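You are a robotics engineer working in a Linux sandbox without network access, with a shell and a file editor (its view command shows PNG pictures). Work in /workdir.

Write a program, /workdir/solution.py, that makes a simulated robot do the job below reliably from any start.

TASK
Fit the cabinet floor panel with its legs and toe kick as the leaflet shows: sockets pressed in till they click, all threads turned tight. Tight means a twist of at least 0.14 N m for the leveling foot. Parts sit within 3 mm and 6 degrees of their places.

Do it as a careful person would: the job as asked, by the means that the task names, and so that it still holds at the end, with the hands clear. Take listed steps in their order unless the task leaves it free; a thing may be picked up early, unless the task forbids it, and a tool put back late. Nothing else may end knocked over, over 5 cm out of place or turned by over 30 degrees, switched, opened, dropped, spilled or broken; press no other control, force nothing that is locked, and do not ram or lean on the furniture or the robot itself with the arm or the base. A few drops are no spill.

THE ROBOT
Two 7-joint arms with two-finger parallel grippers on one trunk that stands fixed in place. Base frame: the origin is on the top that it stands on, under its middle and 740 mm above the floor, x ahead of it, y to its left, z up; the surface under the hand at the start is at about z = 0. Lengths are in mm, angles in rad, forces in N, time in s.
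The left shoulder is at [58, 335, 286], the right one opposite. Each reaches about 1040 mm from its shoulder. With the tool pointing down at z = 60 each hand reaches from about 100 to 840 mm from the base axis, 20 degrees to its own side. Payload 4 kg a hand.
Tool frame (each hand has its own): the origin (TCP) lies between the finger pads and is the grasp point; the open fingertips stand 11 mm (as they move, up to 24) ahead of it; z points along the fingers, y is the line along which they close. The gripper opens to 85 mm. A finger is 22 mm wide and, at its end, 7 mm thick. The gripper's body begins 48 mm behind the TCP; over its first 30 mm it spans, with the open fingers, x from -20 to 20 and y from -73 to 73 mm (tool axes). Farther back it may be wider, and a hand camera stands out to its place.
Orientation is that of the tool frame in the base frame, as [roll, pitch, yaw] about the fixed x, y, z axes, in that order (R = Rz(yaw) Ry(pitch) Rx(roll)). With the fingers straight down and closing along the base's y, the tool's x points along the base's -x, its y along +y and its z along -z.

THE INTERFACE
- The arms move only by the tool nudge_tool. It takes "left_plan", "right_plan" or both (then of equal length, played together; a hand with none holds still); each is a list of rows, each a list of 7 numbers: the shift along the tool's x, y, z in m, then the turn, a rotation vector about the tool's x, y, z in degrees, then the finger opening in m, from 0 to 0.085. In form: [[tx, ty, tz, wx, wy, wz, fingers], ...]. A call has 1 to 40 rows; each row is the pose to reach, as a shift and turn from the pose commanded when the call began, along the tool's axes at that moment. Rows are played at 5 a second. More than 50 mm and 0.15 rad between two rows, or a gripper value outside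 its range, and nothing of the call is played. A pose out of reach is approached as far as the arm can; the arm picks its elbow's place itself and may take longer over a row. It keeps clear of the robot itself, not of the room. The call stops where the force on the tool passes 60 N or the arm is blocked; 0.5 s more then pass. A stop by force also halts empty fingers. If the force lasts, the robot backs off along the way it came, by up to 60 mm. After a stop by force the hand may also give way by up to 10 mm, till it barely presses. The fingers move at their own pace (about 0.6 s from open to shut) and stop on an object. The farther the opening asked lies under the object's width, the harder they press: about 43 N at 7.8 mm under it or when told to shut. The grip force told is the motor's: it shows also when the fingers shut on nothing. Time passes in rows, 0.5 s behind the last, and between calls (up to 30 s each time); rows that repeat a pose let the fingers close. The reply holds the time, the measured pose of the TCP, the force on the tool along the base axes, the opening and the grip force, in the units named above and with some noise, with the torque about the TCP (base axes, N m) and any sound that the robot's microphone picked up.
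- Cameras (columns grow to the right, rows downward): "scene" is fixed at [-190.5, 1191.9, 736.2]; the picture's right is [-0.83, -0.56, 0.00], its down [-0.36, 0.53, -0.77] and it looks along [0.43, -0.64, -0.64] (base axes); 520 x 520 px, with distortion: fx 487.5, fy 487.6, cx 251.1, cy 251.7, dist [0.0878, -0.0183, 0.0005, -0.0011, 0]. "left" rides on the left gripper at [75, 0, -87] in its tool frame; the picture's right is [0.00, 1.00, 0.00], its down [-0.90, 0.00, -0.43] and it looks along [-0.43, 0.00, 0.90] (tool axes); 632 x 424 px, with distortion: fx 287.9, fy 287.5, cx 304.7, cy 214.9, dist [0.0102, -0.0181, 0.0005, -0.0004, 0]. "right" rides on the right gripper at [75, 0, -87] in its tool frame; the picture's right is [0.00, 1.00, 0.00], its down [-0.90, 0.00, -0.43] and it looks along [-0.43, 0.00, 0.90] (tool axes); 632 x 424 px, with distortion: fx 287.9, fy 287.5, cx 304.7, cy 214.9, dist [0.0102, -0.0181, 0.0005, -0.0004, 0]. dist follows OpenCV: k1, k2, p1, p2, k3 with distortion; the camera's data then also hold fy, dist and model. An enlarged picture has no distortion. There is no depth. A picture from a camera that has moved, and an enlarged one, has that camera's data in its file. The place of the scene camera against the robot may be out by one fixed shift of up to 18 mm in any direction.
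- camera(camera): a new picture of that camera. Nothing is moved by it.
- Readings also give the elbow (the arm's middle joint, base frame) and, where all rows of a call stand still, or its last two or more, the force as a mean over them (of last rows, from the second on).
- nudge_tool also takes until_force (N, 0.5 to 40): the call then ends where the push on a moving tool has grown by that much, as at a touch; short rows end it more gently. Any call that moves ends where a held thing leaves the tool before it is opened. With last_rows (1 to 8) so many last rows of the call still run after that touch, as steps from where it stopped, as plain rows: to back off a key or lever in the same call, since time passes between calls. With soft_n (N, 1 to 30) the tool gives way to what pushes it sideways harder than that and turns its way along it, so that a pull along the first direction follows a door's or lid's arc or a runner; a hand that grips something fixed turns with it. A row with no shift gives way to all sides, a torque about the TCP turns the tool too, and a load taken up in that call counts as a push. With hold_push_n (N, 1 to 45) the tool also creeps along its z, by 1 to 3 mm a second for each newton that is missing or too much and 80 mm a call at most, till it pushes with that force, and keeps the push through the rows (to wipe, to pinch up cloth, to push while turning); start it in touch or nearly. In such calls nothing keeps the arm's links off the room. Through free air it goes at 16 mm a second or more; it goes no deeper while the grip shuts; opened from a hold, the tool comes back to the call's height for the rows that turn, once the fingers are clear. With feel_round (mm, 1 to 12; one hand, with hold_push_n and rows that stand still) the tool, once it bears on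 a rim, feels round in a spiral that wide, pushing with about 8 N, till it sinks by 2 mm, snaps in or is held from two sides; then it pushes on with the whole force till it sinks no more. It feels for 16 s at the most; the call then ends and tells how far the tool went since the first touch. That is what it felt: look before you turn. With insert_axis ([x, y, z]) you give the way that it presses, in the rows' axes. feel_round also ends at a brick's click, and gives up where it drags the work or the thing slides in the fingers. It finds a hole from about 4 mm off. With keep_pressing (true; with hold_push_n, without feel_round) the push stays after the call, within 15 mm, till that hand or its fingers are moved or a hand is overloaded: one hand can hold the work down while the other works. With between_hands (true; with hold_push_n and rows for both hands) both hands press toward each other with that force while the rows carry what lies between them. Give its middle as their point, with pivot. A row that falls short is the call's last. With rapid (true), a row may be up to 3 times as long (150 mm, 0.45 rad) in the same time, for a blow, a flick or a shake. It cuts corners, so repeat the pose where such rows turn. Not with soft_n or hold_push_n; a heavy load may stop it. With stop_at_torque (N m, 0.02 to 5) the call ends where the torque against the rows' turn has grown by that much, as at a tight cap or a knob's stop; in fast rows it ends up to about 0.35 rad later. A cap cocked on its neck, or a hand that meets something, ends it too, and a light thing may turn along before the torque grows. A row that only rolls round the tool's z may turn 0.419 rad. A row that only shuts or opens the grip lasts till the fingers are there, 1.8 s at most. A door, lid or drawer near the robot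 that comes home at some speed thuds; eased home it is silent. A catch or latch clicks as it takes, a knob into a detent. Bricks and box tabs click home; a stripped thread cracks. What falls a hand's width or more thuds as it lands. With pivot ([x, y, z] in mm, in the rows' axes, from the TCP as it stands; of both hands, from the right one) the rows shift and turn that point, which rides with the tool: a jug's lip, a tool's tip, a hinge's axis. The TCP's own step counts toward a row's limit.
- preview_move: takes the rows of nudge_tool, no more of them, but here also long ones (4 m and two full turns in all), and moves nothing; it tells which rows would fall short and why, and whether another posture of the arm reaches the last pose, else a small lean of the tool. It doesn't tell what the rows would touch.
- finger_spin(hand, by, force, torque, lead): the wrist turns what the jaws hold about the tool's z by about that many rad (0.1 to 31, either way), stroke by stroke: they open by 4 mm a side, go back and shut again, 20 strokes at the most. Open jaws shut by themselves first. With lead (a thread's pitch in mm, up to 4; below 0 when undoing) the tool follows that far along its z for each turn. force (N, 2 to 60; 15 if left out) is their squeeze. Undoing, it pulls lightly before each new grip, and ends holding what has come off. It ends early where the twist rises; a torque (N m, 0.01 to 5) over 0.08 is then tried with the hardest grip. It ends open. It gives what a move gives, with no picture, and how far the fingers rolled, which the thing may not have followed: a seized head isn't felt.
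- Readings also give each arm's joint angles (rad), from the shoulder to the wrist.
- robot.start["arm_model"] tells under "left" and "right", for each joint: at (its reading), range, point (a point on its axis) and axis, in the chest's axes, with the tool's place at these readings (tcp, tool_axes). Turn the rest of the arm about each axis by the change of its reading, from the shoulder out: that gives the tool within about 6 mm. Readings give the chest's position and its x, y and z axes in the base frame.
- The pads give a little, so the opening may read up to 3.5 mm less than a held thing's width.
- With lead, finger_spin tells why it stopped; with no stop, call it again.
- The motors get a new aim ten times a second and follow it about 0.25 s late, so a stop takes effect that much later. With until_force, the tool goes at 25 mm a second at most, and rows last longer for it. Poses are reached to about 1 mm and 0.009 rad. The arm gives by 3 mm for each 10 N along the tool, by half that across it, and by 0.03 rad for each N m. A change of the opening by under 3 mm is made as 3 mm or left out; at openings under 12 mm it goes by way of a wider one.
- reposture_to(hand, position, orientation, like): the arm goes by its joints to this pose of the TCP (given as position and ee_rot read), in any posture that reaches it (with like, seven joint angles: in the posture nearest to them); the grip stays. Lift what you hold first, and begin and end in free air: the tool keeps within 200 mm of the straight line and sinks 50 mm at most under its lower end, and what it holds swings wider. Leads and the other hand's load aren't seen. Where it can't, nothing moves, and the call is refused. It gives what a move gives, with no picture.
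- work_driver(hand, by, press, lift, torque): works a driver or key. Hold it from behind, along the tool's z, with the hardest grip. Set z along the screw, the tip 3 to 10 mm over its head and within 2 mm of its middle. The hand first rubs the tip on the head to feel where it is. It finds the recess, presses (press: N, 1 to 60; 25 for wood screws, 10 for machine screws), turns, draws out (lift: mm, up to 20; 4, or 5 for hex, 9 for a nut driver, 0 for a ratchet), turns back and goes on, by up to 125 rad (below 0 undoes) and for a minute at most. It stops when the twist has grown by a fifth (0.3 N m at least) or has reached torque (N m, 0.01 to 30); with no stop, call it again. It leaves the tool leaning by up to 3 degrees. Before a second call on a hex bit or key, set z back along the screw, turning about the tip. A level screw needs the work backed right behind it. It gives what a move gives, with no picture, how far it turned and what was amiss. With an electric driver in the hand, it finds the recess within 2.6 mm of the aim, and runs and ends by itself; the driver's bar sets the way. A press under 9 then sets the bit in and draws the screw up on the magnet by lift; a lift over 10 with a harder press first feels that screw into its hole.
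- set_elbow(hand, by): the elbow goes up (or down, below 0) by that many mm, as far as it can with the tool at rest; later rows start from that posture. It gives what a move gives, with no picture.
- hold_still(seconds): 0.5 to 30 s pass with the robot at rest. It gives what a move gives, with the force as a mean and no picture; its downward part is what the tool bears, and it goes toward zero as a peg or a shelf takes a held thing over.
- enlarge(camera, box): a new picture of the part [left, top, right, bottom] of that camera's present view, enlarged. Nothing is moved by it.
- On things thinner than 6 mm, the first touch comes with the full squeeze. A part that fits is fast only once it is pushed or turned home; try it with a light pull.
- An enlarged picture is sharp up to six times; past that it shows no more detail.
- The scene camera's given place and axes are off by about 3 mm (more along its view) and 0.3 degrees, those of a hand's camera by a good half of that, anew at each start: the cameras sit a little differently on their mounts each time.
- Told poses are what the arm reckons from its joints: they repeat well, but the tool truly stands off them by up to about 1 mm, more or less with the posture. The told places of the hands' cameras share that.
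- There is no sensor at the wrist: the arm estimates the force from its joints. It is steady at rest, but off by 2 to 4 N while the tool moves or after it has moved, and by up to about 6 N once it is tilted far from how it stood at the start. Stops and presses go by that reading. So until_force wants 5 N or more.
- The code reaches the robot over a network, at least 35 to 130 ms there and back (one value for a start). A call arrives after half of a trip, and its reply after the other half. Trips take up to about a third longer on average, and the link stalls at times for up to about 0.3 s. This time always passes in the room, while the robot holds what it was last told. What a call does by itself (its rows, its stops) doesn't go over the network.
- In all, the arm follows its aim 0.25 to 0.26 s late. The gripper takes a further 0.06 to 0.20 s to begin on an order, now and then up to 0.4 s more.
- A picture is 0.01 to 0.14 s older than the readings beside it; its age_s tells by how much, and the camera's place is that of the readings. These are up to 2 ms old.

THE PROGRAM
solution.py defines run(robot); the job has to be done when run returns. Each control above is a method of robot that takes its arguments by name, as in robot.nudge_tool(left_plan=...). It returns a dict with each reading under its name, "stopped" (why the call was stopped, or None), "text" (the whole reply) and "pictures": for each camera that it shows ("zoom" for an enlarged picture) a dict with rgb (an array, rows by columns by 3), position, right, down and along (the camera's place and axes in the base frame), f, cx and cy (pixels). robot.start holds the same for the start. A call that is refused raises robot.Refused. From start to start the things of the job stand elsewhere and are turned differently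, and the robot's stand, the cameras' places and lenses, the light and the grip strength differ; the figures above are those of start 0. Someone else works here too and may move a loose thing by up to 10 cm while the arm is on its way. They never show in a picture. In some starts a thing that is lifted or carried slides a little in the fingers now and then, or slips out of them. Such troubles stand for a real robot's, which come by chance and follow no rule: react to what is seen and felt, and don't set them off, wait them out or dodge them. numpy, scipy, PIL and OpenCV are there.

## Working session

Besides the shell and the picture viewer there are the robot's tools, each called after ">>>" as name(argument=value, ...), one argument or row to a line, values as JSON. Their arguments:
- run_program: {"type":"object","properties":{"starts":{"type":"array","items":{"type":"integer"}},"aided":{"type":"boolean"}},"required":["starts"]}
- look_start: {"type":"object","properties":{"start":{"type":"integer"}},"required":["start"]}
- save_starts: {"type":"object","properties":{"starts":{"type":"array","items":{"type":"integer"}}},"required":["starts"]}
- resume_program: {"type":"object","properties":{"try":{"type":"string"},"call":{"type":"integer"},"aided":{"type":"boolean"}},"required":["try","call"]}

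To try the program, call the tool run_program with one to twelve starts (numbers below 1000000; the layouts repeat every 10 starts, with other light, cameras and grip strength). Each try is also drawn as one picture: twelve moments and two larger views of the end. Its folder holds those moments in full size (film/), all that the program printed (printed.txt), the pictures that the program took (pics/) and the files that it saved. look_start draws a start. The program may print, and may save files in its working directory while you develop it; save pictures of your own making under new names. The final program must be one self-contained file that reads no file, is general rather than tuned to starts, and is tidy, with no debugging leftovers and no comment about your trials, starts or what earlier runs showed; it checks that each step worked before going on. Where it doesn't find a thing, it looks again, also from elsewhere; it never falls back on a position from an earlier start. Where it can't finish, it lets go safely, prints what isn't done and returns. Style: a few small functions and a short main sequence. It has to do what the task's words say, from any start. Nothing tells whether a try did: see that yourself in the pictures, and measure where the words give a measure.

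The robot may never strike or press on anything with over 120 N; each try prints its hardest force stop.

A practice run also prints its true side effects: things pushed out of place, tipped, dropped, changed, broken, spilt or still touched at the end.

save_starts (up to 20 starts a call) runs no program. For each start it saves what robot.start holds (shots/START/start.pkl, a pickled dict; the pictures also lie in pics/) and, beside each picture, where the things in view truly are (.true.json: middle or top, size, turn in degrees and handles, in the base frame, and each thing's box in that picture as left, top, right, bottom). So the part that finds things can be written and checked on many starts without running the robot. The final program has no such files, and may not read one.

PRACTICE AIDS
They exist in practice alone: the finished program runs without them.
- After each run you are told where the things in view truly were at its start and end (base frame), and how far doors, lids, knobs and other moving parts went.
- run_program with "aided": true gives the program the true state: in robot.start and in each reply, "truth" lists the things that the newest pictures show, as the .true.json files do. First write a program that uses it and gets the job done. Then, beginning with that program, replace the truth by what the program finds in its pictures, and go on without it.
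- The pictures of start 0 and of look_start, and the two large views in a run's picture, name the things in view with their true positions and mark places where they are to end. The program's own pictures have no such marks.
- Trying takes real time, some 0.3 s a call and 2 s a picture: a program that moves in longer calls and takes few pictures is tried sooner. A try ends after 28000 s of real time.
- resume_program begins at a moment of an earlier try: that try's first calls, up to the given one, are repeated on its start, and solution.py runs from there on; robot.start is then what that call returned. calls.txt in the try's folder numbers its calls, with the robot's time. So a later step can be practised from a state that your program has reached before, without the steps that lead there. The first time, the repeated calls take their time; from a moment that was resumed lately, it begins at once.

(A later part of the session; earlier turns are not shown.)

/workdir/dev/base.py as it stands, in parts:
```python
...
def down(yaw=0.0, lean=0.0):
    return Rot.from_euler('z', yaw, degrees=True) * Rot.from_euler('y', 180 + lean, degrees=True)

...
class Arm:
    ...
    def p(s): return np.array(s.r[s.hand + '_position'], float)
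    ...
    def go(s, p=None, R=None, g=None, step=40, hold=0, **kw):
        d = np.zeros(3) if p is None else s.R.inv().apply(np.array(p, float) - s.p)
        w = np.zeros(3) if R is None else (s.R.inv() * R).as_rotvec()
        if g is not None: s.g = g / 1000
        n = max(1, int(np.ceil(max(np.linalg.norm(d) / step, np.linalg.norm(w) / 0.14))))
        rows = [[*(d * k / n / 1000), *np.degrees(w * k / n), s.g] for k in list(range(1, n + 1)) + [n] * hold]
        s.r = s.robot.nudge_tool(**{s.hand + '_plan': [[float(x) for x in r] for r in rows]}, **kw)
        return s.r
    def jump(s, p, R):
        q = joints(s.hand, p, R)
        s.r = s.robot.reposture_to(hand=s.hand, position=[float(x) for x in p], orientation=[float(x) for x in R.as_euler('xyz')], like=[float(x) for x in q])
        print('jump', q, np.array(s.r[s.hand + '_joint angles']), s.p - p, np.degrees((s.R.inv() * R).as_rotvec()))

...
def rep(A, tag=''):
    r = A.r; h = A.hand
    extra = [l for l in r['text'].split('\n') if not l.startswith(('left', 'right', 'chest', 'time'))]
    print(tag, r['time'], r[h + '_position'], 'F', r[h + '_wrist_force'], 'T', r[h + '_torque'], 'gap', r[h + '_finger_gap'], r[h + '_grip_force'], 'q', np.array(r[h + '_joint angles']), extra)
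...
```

```bash
cd /workdir && ls -la . dev runs shots | head -120 && cat dev/base.py
```

```text
.:
total 2560
drwxr-xr-x  7 agent agent    4096 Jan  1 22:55 .
drwxr-xr-x 22 root  root     4096 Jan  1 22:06 ..
drwxr-xr-x  2 agent agent    4096 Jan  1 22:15 dev
-rw-r--r--  1 agent agent 1595482 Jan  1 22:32 m.png
-rw-r--r--  1 agent agent  985366 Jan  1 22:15 m2.png
drwxr-xr-x  2 agent agent    4096 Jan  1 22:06 pics
drwxr-xr-x 17 agent agent    4096 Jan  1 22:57 runs
drwxr-xr-x 22 agent agent    4096 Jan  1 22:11 shots
-rw-r--r--  1 agent agent    4639 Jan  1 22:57 solution.py
drwxr-xr-x  3 agent agent    4096 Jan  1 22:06 start0

dev:
total 24
drwxr-xr-x 2 agent agent 4096 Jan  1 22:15 .
drwxr-xr-x 7 agent agent 4096 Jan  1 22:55 ..
-rw-r--r-- 1 agent agent 3579 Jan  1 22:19 base.py
-rw-r--r-- 1 agent agent  490 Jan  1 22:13 mont.py
-rw-r--r-- 1 agent agent 1341 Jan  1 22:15 rect.py
-rw-r--r-- 1 agent agent  780 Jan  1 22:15 t1.py

runs:
total 68
drwxr-xr-x 17 agent agent 4096 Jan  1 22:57 .
drwxr-xr-x  7 agent agent 4096 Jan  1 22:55 ..
drwxr-xr-x  4 agent agent 4096 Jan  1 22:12 002_start0
drwxr-xr-x  4 agent agent 4096 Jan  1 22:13 003_start0
drwxr-xr-x  4 agent agent 4096 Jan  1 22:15 004_start3
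drwxr-xr-x  4 agent agent 4096 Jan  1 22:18 005_start3
drwxr-xr-x  4 agent agent 4096 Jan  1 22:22 006_start3
drwxr-xr-x  4 agent agent 4096 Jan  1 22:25 007_start3
drwxr-xr-x  4 agent agent 4096 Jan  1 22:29 008_start3
drwxr-xr-x  4 agent agent 4096 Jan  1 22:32 009_start3
drwxr-xr-x  4 agent agent 4096 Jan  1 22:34 010_start3
drwxr-xr-x  4 agent agent 4096 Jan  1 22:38 011_start3
drwxr-xr-x  4 agent agent 4096 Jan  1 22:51 012_start3
drwxr-xr-x  4 agent agent 4096 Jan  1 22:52 013_start3
drwxr-xr-x  4 agent agent 4096 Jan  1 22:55 014_start3
drwxr-xr-x  4 agent agent 4096 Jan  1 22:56 015_start3
drwxr-xr-x  4 agent agent 4096 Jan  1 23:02 016_start3

shots:
total 88
drwxr-xr-x 22 agent agent 4096 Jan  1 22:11 .
drwxr-xr-x  7 agent agent 4096 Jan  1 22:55 ..
drwxr-xr-x  3 agent agent 4096 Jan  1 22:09 0
drwxr-xr-x  3 agent agent 4096 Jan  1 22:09 1
drwxr-xr-x  3 agent agent 4096 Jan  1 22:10 10
drwxr-xr-x  3 agent agent 4096 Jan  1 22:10 11
drwxr-xr-x  3 agent agent 4096 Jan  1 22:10 12
drwxr-xr-x  3 agent agent 4096 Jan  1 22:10 13
drwxr-xr-x  3 agent agent 4096 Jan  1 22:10 14
drwxr-xr-x  3 agent agent 4096 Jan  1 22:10 15
drwxr-xr-x  3 agent agent 4096 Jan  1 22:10 16
drwxr-xr-x  3 agent agent 4096 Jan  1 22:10 17
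drwxr-xr-x  3 agent agent 4096 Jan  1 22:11 18
drwxr-xr-x  3 agent agent 4096 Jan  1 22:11 19
drwxr-xr-x  3 agent agent 4096 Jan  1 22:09 2
drwxr-xr-x  3 agent agent 4096 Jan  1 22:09 3
drwxr-xr-x  3 agent agent 4096 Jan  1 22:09 4
drwxr-xr-x  3 agent agent 4096 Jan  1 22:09 5
drwxr-xr-x  3 agent agent 4096 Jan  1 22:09 6
drwxr-xr-x  3 agent agent 4096 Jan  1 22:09 7
drwxr-xr-x  3 agent agent 4096 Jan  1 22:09 8
drwxr-xr-x  3 agent agent 4096 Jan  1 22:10 9
import numpy as np, cv2, pickle
from scipy.spatial.transform import Rotation as Rot
np.set_printoptions(precision=2, suppress=True, linewidth=200)
UP = np.array([0., 0, 1])
def down(yaw=0.0, lean=0.0):
    return Rot.from_euler('z', yaw, degrees=True) * Rot.from_euler('y', 180 + lean, degrees=True)

def joints(hand, p, R):
    s = 1 if hand == 'left' else -1
    w = np.array(p) - 309.5 * R.apply(UP) - [60, 330 * s, 286]
    d = np.linalg.norm(w); az = np.arctan2(w[1], w[0])
    bend = np.arccos(np.clip((d * d - 421 ** 2 - 314.5 ** 2) / (2 * 421 * 314.5), -1, 1))
    lift = np.arccos(w[2] / d) - np.arctan2(314.5 * np.sin(bend), 421 + 314.5 * np.cos(bend))
    a, b, c = (Rot.from_euler('ZY', [az, lift + bend]).inv() * R * Rot.from_euler('z', np.pi)).as_euler('ZYZ')
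    return np.array([-s * az, lift, 0, bend, s * a, b, s * c])

class Arm:
    def __init__(s, robot, hand):
        s.robot, s.hand = robot, hand
        s.r = robot.start
        s.g = min(0.085, s.r[hand + '_finger_gap'] / 1000)
    @property
    def p(s): return np.array(s.r[s.hand + '_position'], float)
    @property
    def R(s): return Rot.from_euler('xyz', s.r[s.hand + '_ee_rot'])
    def go(s, p=None, R=None, g=None, step=40, hold=0, **kw):
        d = np.zeros(3) if p is None else s.R.inv().apply(np.array(p, float) - s.p)
        w = np.zeros(3) if R is None else (s.R.inv() * R).as_rotvec()
        if g is not None: s.g = g / 1000
        n = max(1, int(np.ceil(max(np.linalg.norm(d) / step, np.linalg.norm(w) / 0.14))))
        rows = [[*(d * k / n / 1000), *np.degrees(w * k / n), s.g] for k in list(range(1, n + 1)) + [n] * hold]
        s.r = s.robot.nudge_tool(**{s.hand + '_plan': [[float(x) for x in r] for r in rows]}, **kw)
        return s.r
    def jump(s, p, R):
        q = joints(s.hand, p, R)
        s.r = s.robot.reposture_to(hand=s.hand, position=[float(x) for x in p], orientation=[float(x) for x in R.as_euler('xyz')], like=[float(x) for x in q])
        print('jump', q, np.array(s.r[s.hand + '_joint angles']), s.p - p, np.degrees((s.R.inv() * R).as_rotvec()))

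CAM = np.array([75., 0, -87])
def project(pic, P):
    d = np.atleast_2d(P) - pic['position']
    x, y = d @ pic['right'] / (d @ pic['along']), d @ pic['down'] / (d @ pic['along'])
    if 'dist' in pic:
        k1, k2, p1, p2, k3 = pic['dist']; r2 = x * x + y * y; k = 1 + k1 * r2 + k2 * r2 * r2
        x, y = x * k + 2 * p1 * x * y + p2 * (r2 + 2 * x * x), y * k + p1 * (r2 + 2 * y * y) + 2 * p2 * x * y
    return np.stack([pic['cx'] + pic['f'] * x, pic['cy'] + pic.get('fy', pic['f']) * y], -1)
def zoom(robot, cam, pic, P, half):
    u, v = project(pic, P)[0]
    h = half * pic['f'] / ((np.array(P) - pic['position']) @ pic['along'])
    H, W = pic['rgb'].shape[:2]
    a = W / H
    box = [max(0, u - h * a), max(0, v - h), min(W, u + h * a), min(H, v + h)]
    return robot.enlarge(camera=cam, box=[int(b) for b in box])['pictures']['zoom']
def rep(A, tag=''):
    r = A.r; h = A.hand
    extra = [l for l in r['text'].split('\n') if not l.startswith(('left', 'right', 'chest', 'time'))]
    print(tag, r['time'], r[h + '_position'], 'F', r[h + '_wrist_force'], 'T', r[h + '_torque'], 'gap', r[h + '_finger_gap'], r[h + '_grip_force'], 'q', np.array(r[h + '_joint angles']), extra)
def truth(robot, cam, name, near=None):
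    r = robot.camera(camera=cam)
    for t in r['truth']:
        if name in t['name'] and (near is None or np.linalg.norm(np.array(t['centre'][:2]) - near[:2]) < 40): print('   ', t['name'], t['centre'], t['yaw'], t['tilt'], t['foot_top_z'])
    return r['pictures'][cam]
```

```bash
cd /workdir && cat solution.py | sed -n 1,400p | tail -80; cat dev/rect.py; cat dev/mont.py; ls shots/0 shots/0/pics; cat shots/0/pics/*scene*.true.json | head -60
```

```text
    w = np.array(p) - 309.5 * R.apply(UP) - [60, 330 * s, 286]
    d = np.linalg.norm(w); az = np.arctan2(w[1], w[0])
    bend = np.arccos(np.clip((d * d - 421 ** 2 - 314.5 ** 2) / (2 * 421 * 314.5), -1, 1))
    lift = np.arccos(w[2] / d) - np.arctan2(314.5 * np.sin(bend), 421 + 314.5 * np.cos(bend))
    a, b, c = (Rot.from_euler('ZY', [az, lift + bend]).inv() * R * Rot.from_euler('z', np.pi)).as_euler('ZYZ')
    return np.array([-s * az, lift, 0, bend, s * a, b, s * c])

class Arm:
    def __init__(s, robot, hand):
        s.robot, s.hand = robot, hand
        s.r = robot.start
        s.g = min(0.085, s.r[hand + '_finger_gap'] / 1000)
    @property
    def p(s): return np.array(s.r[s.hand + '_position'], float)
    @property
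    def R(s): return Rot.from_euler('xyz', s.r[s.hand + '_ee_rot'])
    def go(s, p=None, R=None, g=None, step=40, hold=0, **kw):
        d = np.zeros(3) if p is None else s.R.inv().apply(np.array(p, float) - s.p)
        w = np.zeros(3) if R is None else (s.R.inv() * R).as_rotvec()
        if g is not None: s.g = g / 1000
        n = max(1, int(np.ceil(max(np.linalg.norm(d) / step, np.linalg.norm(w) / 0.14))))
        rows = [[*(d * k / n / 1000), *np.degrees(w * k / n), s.g] for k in list(range(1, n + 1)) + [n] * hold]
        s.r = s.robot.nudge_tool(**{s.hand + '_plan': [[float(x) for x in r] for r in rows]}, **kw)
        return s.r
    def jump(s, p, R):
        q = joints(s.hand, p, R)
        s.r = s.robot.reposture_to(hand=s.hand, position=[float(x) for x in p], orientation=[float(x) for x in R.as_euler('xyz')], like=[float(x) for x in q])
        print('jump', q, np.array(s.r[s.hand + '_joint angles']), s.p - p, np.degrees((s.R.inv() * R).as_rotvec()))

CAM = np.array([75., 0, -87])
def project(pic, P):
    d = np.atleast_2d(P) - pic['position']
    x, y = d @ pic['right'] / (d @ pic['along']), d @ pic['down'] / (d @ pic['along'])
    if 'dist' in pic:
        k1, k2, p1, p2, k3 = pic['dist']; r2 = x * x + y * y; k = 1 + k1 * r2 + k2 * r2 * r2
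        x, y = x * k + 2 * p1 * x * y + p2 * (r2 + 2 * x * x), y * k + p1 * (r2 + 2 * y * y) + 2 * p2 * x * y
    return np.stack([pic['cx'] + pic['f'] * x, pic['cy'] + pic.get('fy', pic['f']) * y], -1)
def zoom(robot, cam, pic, P, half):
    u, v = project(pic, P)[0]
    h = half * pic['f'] / ((np.array(P) - pic['position']) @ pic['along'])
    H, W = pic['rgb'].shape[:2]
    a = W / H
    box = [max(0, u - h * a), max(0, v - h), min(W, u + h * a), min(H, v + h)]
    return robot.enlarge(camera=cam, box=[int(b) for b in box])['pictures']['zoom']
def rep(A, tag=''):
    r = A.r; h = A.hand
    extra = [l for l in r['text'].split('\n') if not l.startswith(('left', 'right', 'chest', 'time'))]
    print(tag, r['time'], r[h + '_position'], 'F', r[h + '_wrist_force'], 'T', r[h + '_torque'], 'gap', r[h + '_finger_gap'], r[h + '_grip_force'], 'q', np.array(r[h + '_joint angles']), extra)
def truth(robot, cam, name, near=None):
    r = robot.camera(camera=cam)
    for t in r['truth']:
        if name in t['name'] and (near is None or np.linalg.norm(np.array(t['centre'][:2]) - near[:2]) < 40): print('   ', t['name'], t['centre'], t['yaw'], t['tilt'], t['foot_top_z'])
    return r['pictures'][cam]

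def twist(A, deg, n, hold=0, **kw):
    rows = [[0, 0, 0, 0, 0, deg * k / n, A.g] for k in list(range(1, n + 1)) + [n] * hold]
    A.r = A.robot.nudge_tool(**{A.hand + '_plan': rows}, **kw)
def run(robot):
    A = Arm(robot, 'right'); L = Arm(robot, 'left')
    A.g = 0.030
    h = np.array([420, -180, 160])
    def tr():
        r = robot.camera(camera='left')
        o = {t['name']: t for t in r['truth'] if np.linalg.norm(np.array(t['centre'][:2]) - h[:2]) < 20}
        f, l = o['leveling foot'], o['cabinet leg']
        print('     foot', f['foot_top_z'], f['yaw'], 'leg', l['yaw'], 'rel', (f['yaw'] - l['yaw']) % 360)
    out = []
    for c in range(14):
        twist(A, -60, 6); rep(A, 'undo')
        if c < 3: tr()
        row = []
        for i in range(12):
            twist(A, 5 + (1 if i == 11 else 0), 2)
            row.append([A.r['right_torque'][2], A.r['left_torque'][2]])
        if c < 3: tr()
        out.append(row)
    out = np.array(out)
    np.set_printoptions(precision=3)
    print(out.mean(0).T); print(out.std(0).T)
    tr()
import sys; sys.path.insert(0,'/workdir/dev')
from base import *
def rectify(pic, O, U, V, w, h, s):
    """plane through O, axes U (right), V (up); half sizes w,h in mm; s px/mm"""
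    a = np.arange(-w*s, w*s+1)/s; b = np.arange(h*s, -h*s-1, -1)/s
    A, B = np.meshgrid(a, b)
    P = np.array(O, float) + A[..., None]*np.array(U) + B[..., None]*np.array(V)
    uv = project(pic, P.reshape(-1, 3)).reshape(*A.shape, 2).astype(np.float32)
    return cv2.remap(pic['rgb'], uv[..., 0], uv[..., 1], cv2.INTER_LINEAR)
def grid(im, w, h, s, step=10, gamma=0.6):
    im = (255*(im/255.)**gamma).astype(np.uint8).copy()
    for x in range(-(w//step)*step, w+1, step):
        X = int((x+w)*s); im[::4, X] = (255,255,0); cv2.putText(im, str(x), (X+2, 12), 0, 0.4, (255,0,255))
    for y in range(-(h//step)*step, h+1, step):
        Y = int((h-y)*s); im[Y, ::4] = (255,255,0); cv2.putText(im, str(y), (2, Y-2), 0, 0.4, (255,0,255))
    return im
def save(name, ims, cols=None):
    cols = cols or len(ims)
    H = max(i.shape[0] for i in ims); W = max(i.shape[1] for i in ims)
    out = np.zeros((H*((len(ims)+cols-1)//cols), W*cols, 3), np.uint8)
    for k, i in enumerate(ims):
        if i.ndim == 2: i = np.dstack([i]*3)
        out[H*(k//cols):H*(k//cols)+i.shape[0], W*(k%cols):W*(k%cols)+i.shape[1]] = i
    cv2.imwrite(name, out[..., ::-1])
import sys
from PIL import Image, ImageDraw
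out=sys.argv[1]; cols=int(sys.argv[2]); fs=sys.argv[3:]
import os
ims=[Image.open(f).convert("RGB").rotate(int(os.environ.get("ROT",0))) for f in fs]
w=max(i.width for i in ims); h=max(i.height for i in ims)
rows=(len(ims)+cols-1)//cols
W=Image.new('RGB',(w*cols,h*rows))
for k,i in enumerate(ims):
    W.paste(i,(w*(k%cols),h*(k//cols)))
    ImageDraw.Draw(W).text((w*(k%cols)+3,h*(k//cols)+3),fs[k].split('/')[-1],fill=(255,0,255))
W.save(out)
shots/0:
pics
start.pkl

shots/0/pics:
000_left.json
000_left.png
000_left.true.json
000_right.json
000_right.png
000_right.true.json
000_scene.json
000_scene.png
000_scene.true.json
{"time_s": 0.0, "things": [{"name": "cabinet floor panel", "centre": [256.0, 536.0, 10.0], "size": [300.0, 240.0, 19.0], "yaw": -88.0, "tilt": 0, "foot_top_z": [0.0, 19.0], "box": [177, 225, 336, 353]}, {"name": "cabinet leg", "centre": [394.0, 165.0, 47.0], "size": [32.0, 32.0, 93.0], "yaw": -41.0, "tilt": 0, "foot_top_z": [0.0, 93.0], "box": [283, 159, 296, 192]}, {"name": "cabinet leg", "centre": [424.0, 575.0, 47.0], "size": [32.0, 32.0, 93.0], "yaw": 86.0, "tilt": 0, "foot_top_z": [0.0, 93.0], "box": [175, 231, 191, 269]}, {"name": "cabinet leg", "centre": [340.0, 286.0, 47.0], "size": [32.0, 32.0, 93.0], "yaw": -98.0, "tilt": 0, "foot_top_z": [0.0, 93.0], "box": [277, 184, 290, 220]}, {"name": "cabinet leg", "centre": [254.0, 306.0, 47.0], "size": [32.0, 32.0, 93.0], "yaw": 91.0, "tilt": 0, "foot_top_z": [0.0, 93.0], "box": [302, 198, 316, 234]}, {"name": "toe kick", "centre": [300.0, 749.0, 52.0], "size": [300.0, 60.0, 92.0], "yaw": 0.0, "tilt": 0, "foot_top_z": [6.0, 98.0], "box": [116, 264, 248, 365]}, {"name": "leg socket", "centre": [40.0, 790.0, 21.0], "size": [56.0, 56.0, 41.0], "yaw": -139.0, "tilt": 0, "foot_top_z": [0.0, 41.0], "box": [262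, 396, 296, 434]}, {"name": "leveling foot", "centre": [52.0, 605.0, 16.0], "size": [50.0, 50.0, 32.0], "yaw": 13.0, "tilt": 0, "foot_top_z": [0.0, 32.0], "box": [311, 324, 339, 352]}, {"name": "leg socket", "centre": [229.0, 904.0, 21.0], "size": [56.0, 56.0, 41.0], "yaw": 117.0, "tilt": 0, "foot_top_z": [0.0, 41.0], "box": [128, 391, 163, 428]}, {"name": "leveling foot", "centre": [426.0, 247.0, 16.0], "size": [50.0, 50.0, 32.0], "yaw": -131.0, "tilt": 0, "foot_top_z": [0.0, 32.0], "box": [254, 185, 272, 203]}, {"name": "leg socket", "centre": [328.0, 919.0, 21.0], "size": [56.0, 56.0, 41.0], "yaw": -34.0, "tilt": 0, "foot_top_z": [0.0, 41.0], "box": [80, 370, 115, 406]}, {"name": "leveling foot", "centre": [218.0, 210.0, 16.0], "size": [50.0, 50.0, 32.0], "yaw": 117.0, "tilt": 0, "foot_top_z": [0.0, 32.0], "box": [328, 202, 349, 221]}, {"name": "leg socket", "centre": [543.0, 790.0, 21.0], "size": [56.0, 56.0, 41.0], "yaw": -108.0, "tilt": 0, "foot_top_z": [0.0, 41.0], "box": [59, 280, 88, 307]}, {"name": "leveling foot", "centre": [531.0, 202.0, 16.0], "size": [50.0, 50.0, 32.0], "yaw": -32.0, "tilt": 0, "foot_top_z": [0.0, 32.0], "box": [231, 167, 249, 184]}, {"name": "leaflet", "centre": [554.0, 520.0, 133.0], "size": [420.0, 193.0, 265.0], "yaw": -90.0, "tilt": 0, "foot_top_z": [0.0, 265.0], "box": [42, 96, 240, 297]}, {"name": "wall tile", "centre": [405.0, 67.0, 5.0], "size": [104.0, 50.0, 9.0], "yaw": -89.0, "tilt": 0, "foot_top_z": [0.0, 9.0], "box": [295, 161, 318, 184]}]}
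```

```bash
cd /workdir && python dev/mont.py m.png 4 $(for i in 0 1 2 3 4 5 6 7 8 9 10 11; do echo shots/$i/pics/000_scene.png; done) && python - <<'E'
import json,glob
for s in range(20):
    seen=[]
    for c in ('scene','left','right'):
        for t in json.load(open(f'shots/{s}/pics/000_{c}.true.json'))['things']:
            k=(t['name'],tuple(t['centre']))
            if k not in [x[0] for x in seen]: seen.append((k,t))
    print('start',s)
    for n in ('cabinet floor panel','toe kick','leg socket','cabinet leg','leveling foot'):
        print('  ',n,[(int(t['centre'][0]),int(t['centre'][1]))+((int(t['yaw']),) if n in('cabinet floor panel','toe kick') else ()) for k,t in seen if k[0]==n])
    print('   other',[(t['name'],[int(x) for x in t['centre']],[int(x) for x in t['size']],int(t['yaw'])) for k,t in seen if k[0] not in ('cabinet floor panel','toe kick','leg socket','cabinet leg','leveling foot')])
E
```

```text
start 0
   cabinet floor panel [(256, 536, -88)]
   toe kick [(300, 749, 0)]
   leg socket [(40, 790), (229, 904), (328, 919), (543, 790)]
   cabinet leg [(394, 165), (424, 575), (340, 286), (254, 306)]
   leveling foot [(52, 605), (426, 247), (218, 210), (531, 202)]
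   other [('leaflet', [554, 520, 133], [420, 193, 265], -90), ('wall tile', [405, 67, 5], [104, 50, 9], -89)]
start 1
   cabinet floor panel [(342, 93, -92)]
   toe kick [(350, 299, 0)]
   leg socket [(569, 337), (170, 432), (456, 446), (283, 470)]
   cabinet leg [(125, 48), (382, -270), (210, -259), (564, -250)]
   leveling foot [(126, -186), (113, -50), (444, -147), (301, -180)]
   other [('bumper tin', [425, 585, 10], [44, 44, 20], -90), ('leaflet', [604, 715, 133], [420, 193, 265], -90)]
start 2
   cabinet floor panel [(317, -6, -91)]
   toe kick [(350, 199, 0)]
   leg socket [(176, 344), (381, 296), (481, 290), (420, 385)]
   cabinet leg [(339, -395), (148, -111), (471, 27)]
   leveling foot [(191, -335), (324, -263), (457, -276), (418, -376)]
   other [('leaflet', [604, -30, 133], [420, 193, 265], -90), ('leaflet', [604, 615, 133], [420, 193, 265], -90), ('bumper tin', [425, 485, 10], [44, 44, 20], -90)]
start 3
   cabinet floor panel [(364, -22, -89)]
   toe kick [(350, 199, 0)]
   leg socket [(280, 283), (387, 312), (168, 335), (572, 312)]
   cabinet leg [(453, -227), (371, -223), (541, -335)]
   leveling foot [(268, -271), (314, -348), (390, -349)]
   other [('leaflet', [604, -30, 133], [420, 193, 265], -90), ('bumper tin', [425, 485, 10], [44, 44, 20], -90), ('wax carton', [357, 485, 9], [78, 28, 18], -88), ('pin carton', [290, 485, 10], [56, 38, 20], -94)]
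start 4
   cabinet floor panel [(355, -42, -83)]
   toe kick [(350, 199, 0)]
   leg socket [(355, 360), (113, 194), (432, 279), (458, 360)]
   cabinet leg [(105, -179), (478, -369), (180, -160), (156, -276)]
   leveling foot [(222, -280), (402, -303), (325, -290), (328, -381)]
   other [('leaflet', [604, -30, 133], [420, 193, 265], -90), ('bumper tin', [425, 485, 10], [44, 44, 20], -90)]
start 5
   cabinet floor panel [(339, -61, -90)]
   toe kick [(350, 199, 0)]
   leg socket [(177, 322), (145, -18), (334, 338), (542, 308)]
   cabinet leg [(337, -308), (261, -305), (202, -374), (434, -253)]
   leveling foot [(155, -151), (367, -376), (65, -160), (530, -335)]
   other [('leaflet', [604, -30, 133], [420, 193, 265], -90), ('wall tile', [455, -483, 5], [104, 50, 9], -89)]
start 6
   cabinet floor panel [(333, 199, -91)]
   toe kick [(350, 399, 0)]
   leg socket [(278, 516), (401, 594), (397, 479), (504, 534)]
   cabinet leg [(430, -32), (244, 2), (328, -39)]
   leveling foot [(103, -162), (249, -139), (108, 14), (592, -103)]
   other [('bumper tin', [425, 685, 10], [44, 44, 20], -90), ('leaflet', [604, 170, 133], [420, 193, 265], -90), ('wax carton', [357, 685, 9], [78, 28, 18], -88)]
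start 7
   cabinet floor panel [(320, 167, -89)]
   toe kick [(350, 399, 0)]
   leg socket [(252, 492), (102, 514), (316, 580), (580, 446)]
   cabinet leg [(189, -29), (152, 98), (469, -136)]
   leveling foot [(229, -97), (400, -82), (566, -118)]
   other [('leaflet', [604, 170, 133], [420, 193, 265], -90), ('bumper tin', [425, 685, 10], [44, 44, 20], -90), ('wax carton', [357, 685, 9], [78, 28, 18], -88), ('pin carton', [290, 685, 10], [56, 38, 20], -94)]
start 8
   cabinet floor panel [(308, 377, -93)]
   toe kick [(335, 584, 180)]
   leg socket [(139, 682), (229, 697), (411, 779), (548, 740)]
   cabinet leg [(254, 163), (403, 17), (570, 117), (596, 47)]
   leveling foot [(499, 99), (19, 174), (190, 50), (400, 156)]
   other [('wall tile', [375, -83, 5], [104, 50, 9], -88), ('leaflet', [604, 370, 133], [420, 193, 265], -90)]
start 9
   cabinet floor panel [(364, -23, -93)]
   toe kick [(350, 199, 0)]
   leg socket [(152, 357), (143, 237), (418, 303), (601, 270)]
   cabinet leg [(130, -223), (399, -274), (93, -83), (450, -226)]
   leveling foot [(218, -229), (331, -268), (273, -374), (617, -311)]
   other [('leaflet', [604, -30, 133], [420, 193, 265], -90), ('bumper tin', [425, 485, 10], [44, 44, 20], -90)]
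start 10
   cabinet floor panel [(256, 536, -88)]
   toe kick [(300, 749, 0)]
   leg socket [(40, 790), (229, 904), (328, 919), (543, 790)]
   cabinet leg [(394, 165), (424, 575), (340, 286), (254, 306)]
   leveling foot [(52, 605), (426, 247), (218, 210), (531, 202)]
   other [('wall tile', [405, 67, 5], [104, 50, 9], -89), ('wall tile', [325, 67, 5], [104, 50, 9], -88)]
start 11
   cabinet floor panel [(342, 93, -92)]
   toe kick [(350, 299, 0)]
   leg socket [(569, 337), (170, 432), (456, 446), (283, 470)]
   cabinet leg [(125, 48), (382, -270), (210, -259), (564, -250)]
   leveling foot [(113, -50), (444, -147), (301, -180)]
   other [('leaflet', [593, 48, 133], [420, 193, 265], -89), ('bumper tin', [425, 585, 10], [44, 44, 20], -90), ('wax carton', [357, 585, 9], [78, 28, 18], -88)]
start 12
   cabinet floor panel [(317, -6, -91)]
   toe kick [(350, 199, 0)]
   leg socket [(176, 344), (381, 296), (481, 290), (420, 385)]
   cabinet leg [(339, -395), (148, -111), (471, 27)]
   leveling foot [(191, -335), (324, -263), (457, -276), (418, -376)]
   other [('leaflet', [604, -30, 133], [420, 193, 265], -90), ('bumper tin', [425, 485, 10], [44, 44, 20], -90), ('leaflet', [604, 615, 133], [420, 193, 265], -90)]
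start 13
   cabinet floor panel [(364, -22, -89)]
   toe kick [(350, 199, 0)]
   leg socket [(280, 283), (387, 312), (168, 335), (572, 312)]
   cabinet leg [(453, -227), (371, -223), (541, -335), (202, -213)]
   leveling foot [(156, 10), (268, -271), (314, -348), (390, -349)]
   other [('leaflet', [604, -30, 133], [420, 193, 265], -90), ('wall tile', [455, -483, 5], [104, 50, 9], -89)]
start 14
   cabinet floor panel [(355, -42, -83)]
   toe kick [(350, 199, 0)]
   leg socket [(355, 360), (113, 194), (432, 279), (458, 360)]
   cabinet leg [(105, -179), (478, -369)]
   leveling foot [(222, -280), (402, -303), (325, -290), (328, -381)]
   other [('leaflet', [604, -30, 133], [420, 193, 265], -90), ('bumper tin', [425, 485, 10], [44, 44, 20], -90), ('wax carton', [357, 485, 9], [78, 28, 18], -88), ('pin carton', [290, 485, 10], [56, 38, 20], -94)]
start 15
   cabinet floor panel [(339, -61, -90)]
   toe kick [(350, 199, 0)]
   leg socket [(177, 322), (145, -18), (334, 338), (542, 308)]
   cabinet leg [(337, -308), (261, -305), (202, -374), (434, -253)]
   leveling foot [(155, -151), (367, -376), (65, -160), (530, -335)]
   other [('leaflet', [604, -30, 133], [420, 193, 265], -90), ('wall tile', [455, -483, 5], [104, 50, 9], -89)]
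start 16
   cabinet floor panel [(333, 199, -91)]
   toe kick [(350, 399, 0)]
   leg socket [(278, 516), (401, 594), (397, 479), (504, 534)]
   cabinet leg [(430, -32), (244, 2), (328, -39)]
   leveling foot [(103, -162), (249, -139), (108, 14), (592, -103)]
   other [('leaflet', [604, 170, 133], [420, 193, 265], -90), ('bumper tin', [425, 685, 10], [44, 44, 20], -90), ('wall tile', [375, -283, 5], [104, 50, 9], -88)]
start 17
   cabinet floor panel [(320, 167, -89)]
   toe kick [(350, 399, 0)]
   leg socket [(252, 492), (102, 514), (316, 580), (580, 446)]
   cabinet leg [(104, -35), (189, -29), (152, 98), (469, -136)]
   leveling foot [(229, -97), (400, -82), (566, -118)]
   other [('leaflet', [604, 170, 133], [420, 193, 265], -90), ('bumper tin', [425, 685, 10], [44, 44, 20], -90), ('wax carton', [357, 685, 9], [78, 28, 18], -88)]
start 18
   cabinet floor panel [(308, 377, -93)]
   toe kick [(335, 584, 180)]
   leg socket [(139, 682), (229, 697), (411, 779), (548, 740)]
   cabinet leg [(254, 163), (403, 17), (570, 117), (596, 47)]
   leveling foot [(499, 99), (19, 174), (190, 50), (400, 156)]
   other [('wall tile', [375, -83, 5], [104, 50, 9], -88), ('leaflet', [604, 370, 133], [420, 193, 265], -90)]
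start 19
   cabinet floor panel [(364, -23, -93)]
   toe kick [(350, 199, 0)]
   leg socket [(152, 357), (143, 237), (418, 303), (601, 270)]
   cabinet leg [(130, -223), (399, -274), (93, -83), (450, -226)]
   leveling foot [(218, -229), (331, -268), (273, -374), (617, -311)]
   other [('leaflet', [604, -30, 133], [420, 193, 265], -90), ('bumper tin', [425, 485, 10], [44, 44, 20], -90)]
```

View /workdir/m.png

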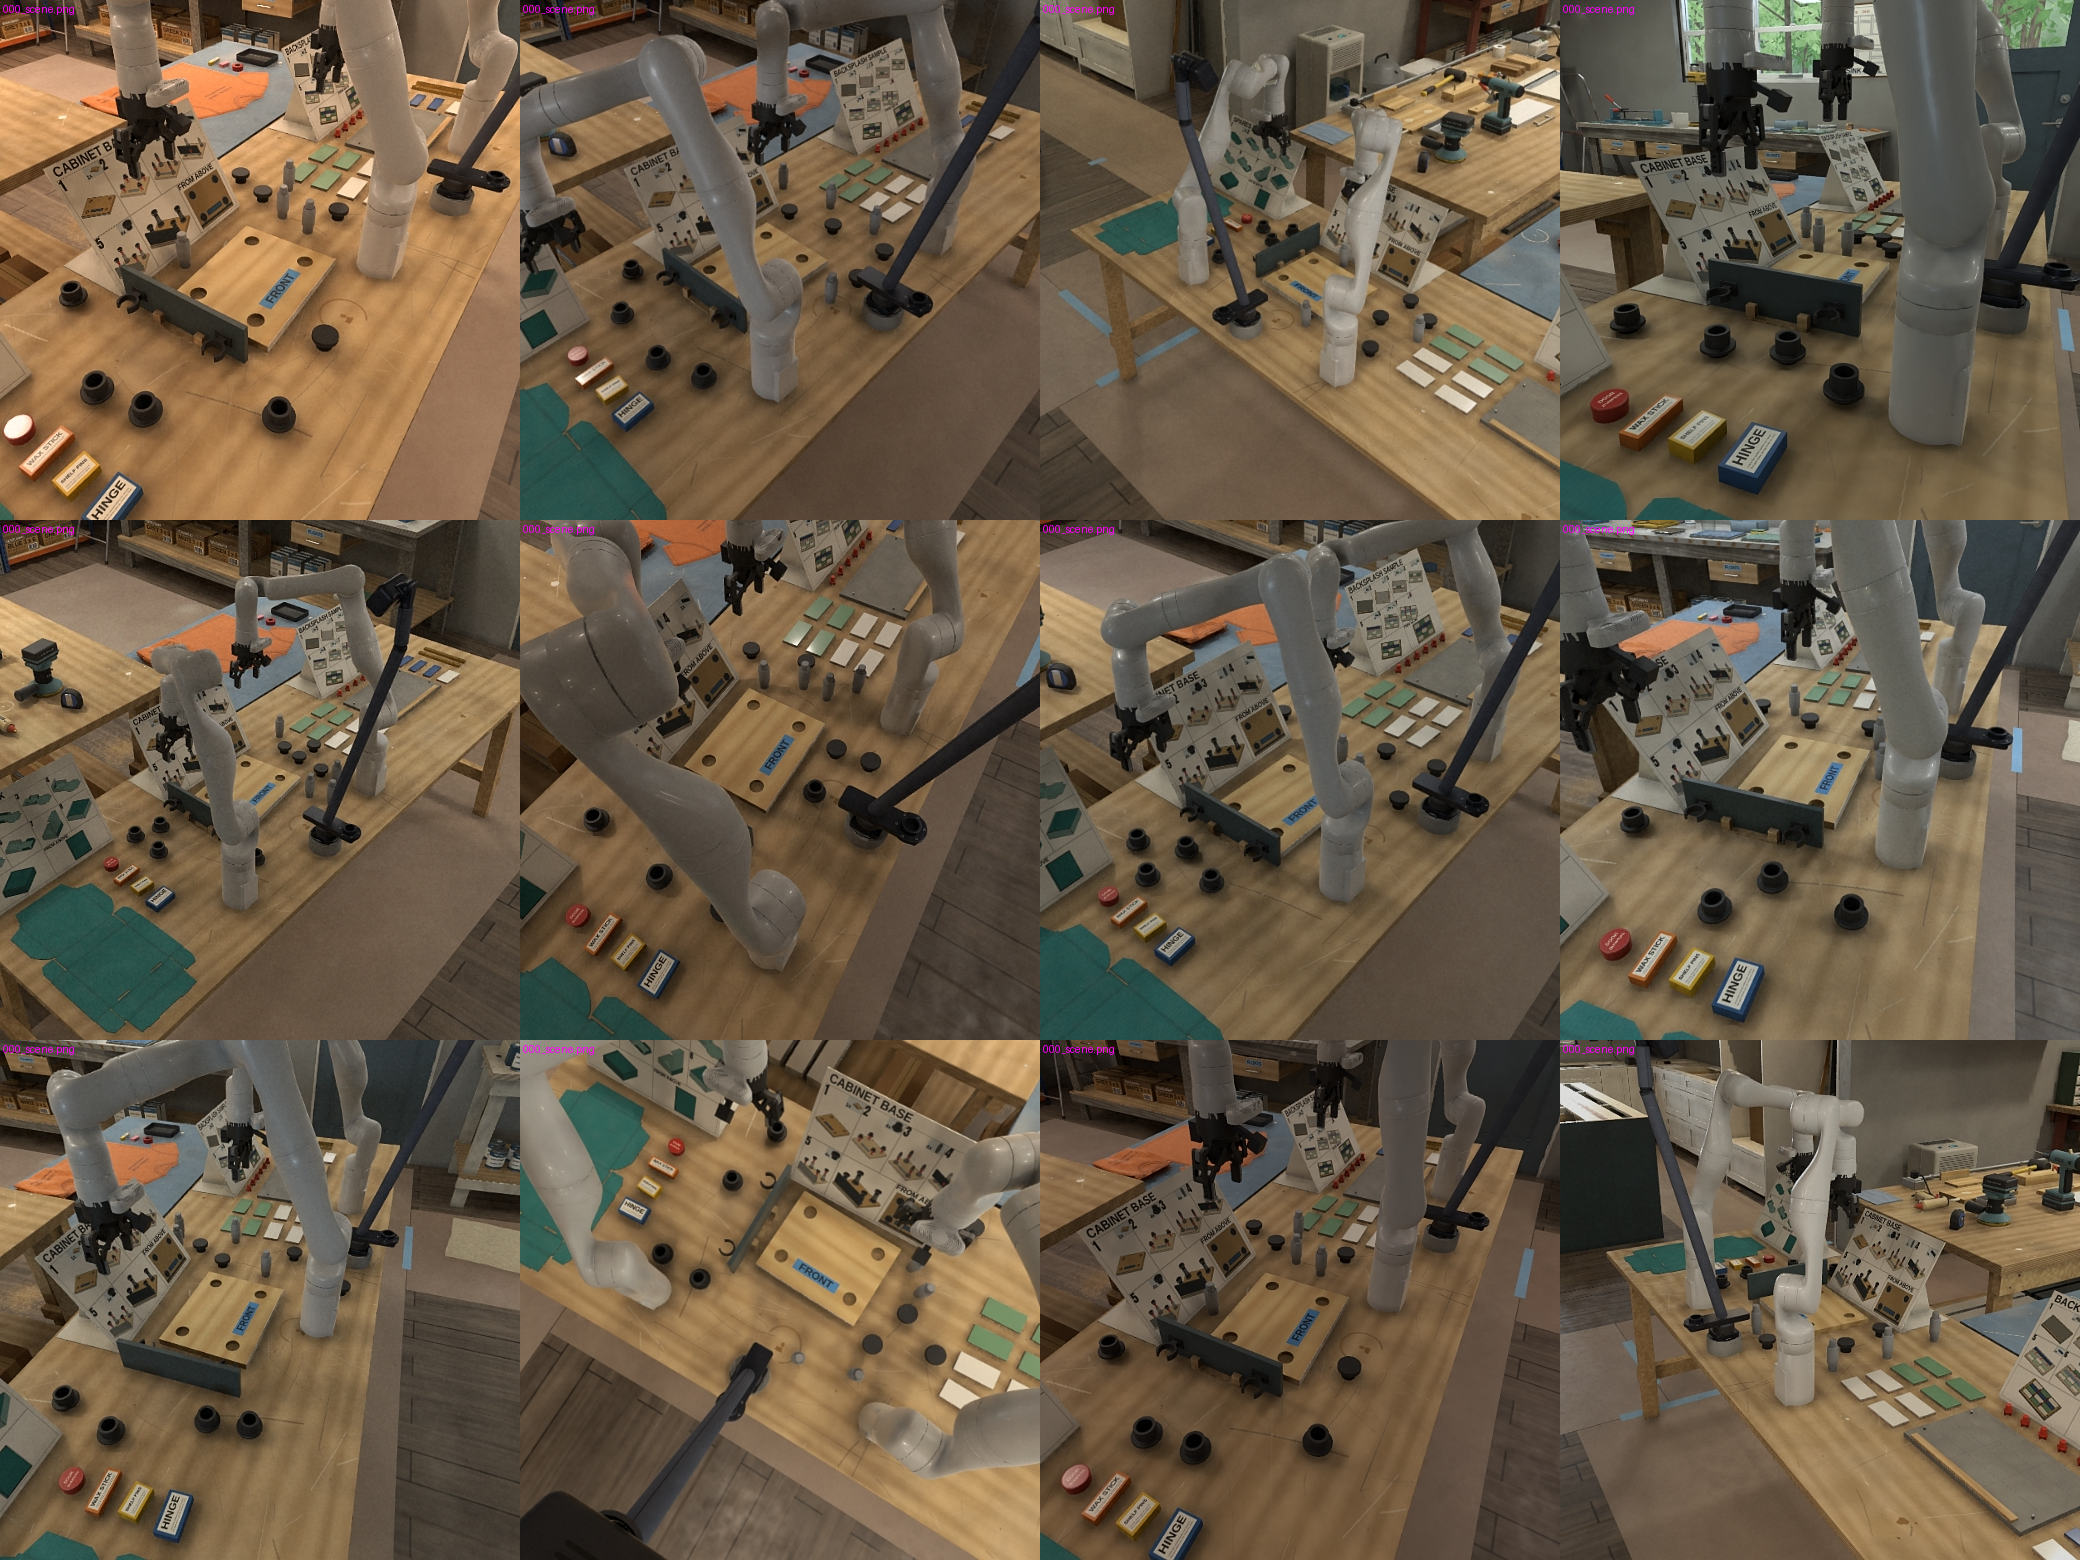

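```bash
cd /workdir && tail -5 runs/007_start3/calls.txt; sed -n 78,86p runs/007_start3/calls.txt; cat dev/base.py > solution.py; cat >> solution.py <<'E'
def tr(robot, cam, names=('toe kick','cabinet floor panel','cabinet leg')):
    r = robot.camera(camera=cam)
    for t in r['truth']:
        if t['name'] in names: print('   ', t['name'], t['centre'], t['size'], t['yaw'], t['tilt'], t['foot_top_z'])
    return r
def run(robot):
    A = Arm(robot, 'right'); L = Arm(robot, 'left')
    rep(A); rep(L)
    L.go(L.p+[0,0,max(0,280-L.p[2])]); L.jump([250, 650, 280], down(0))
    A.go(A.p+[0,0,max(0,250-A.p[2])], g=50)
    r = tr(robot,'scene')
    A.jump([350,175,200], down(0)); rep(A)
    r = tr(robot,'right')
    A.go([350,175,78], g=40); rep(A)
    A.go(g=0); rep(A,'closed')
    tr(robot,'right')
    A.go([350,175,200]); rep(A,'lifted')
    tr(robot,'right')
    A.go([260,-22,200], down(-89)); rep(A,'over')
    tr(robot,'right'); tr(robot,'scene')
E
```

```text
79 139.4 s nudge_tool
80 139.5 s camera
81 141.2 s nudge_tool
82 142.5 s nudge_tool
83 142.6 s camera
78 138.0 s nudge_tool
79 139.4 s nudge_tool
80 139.5 s camera
81 141.2 s nudge_tool
82 142.5 s nudge_tool
83 142.6 s camera
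```

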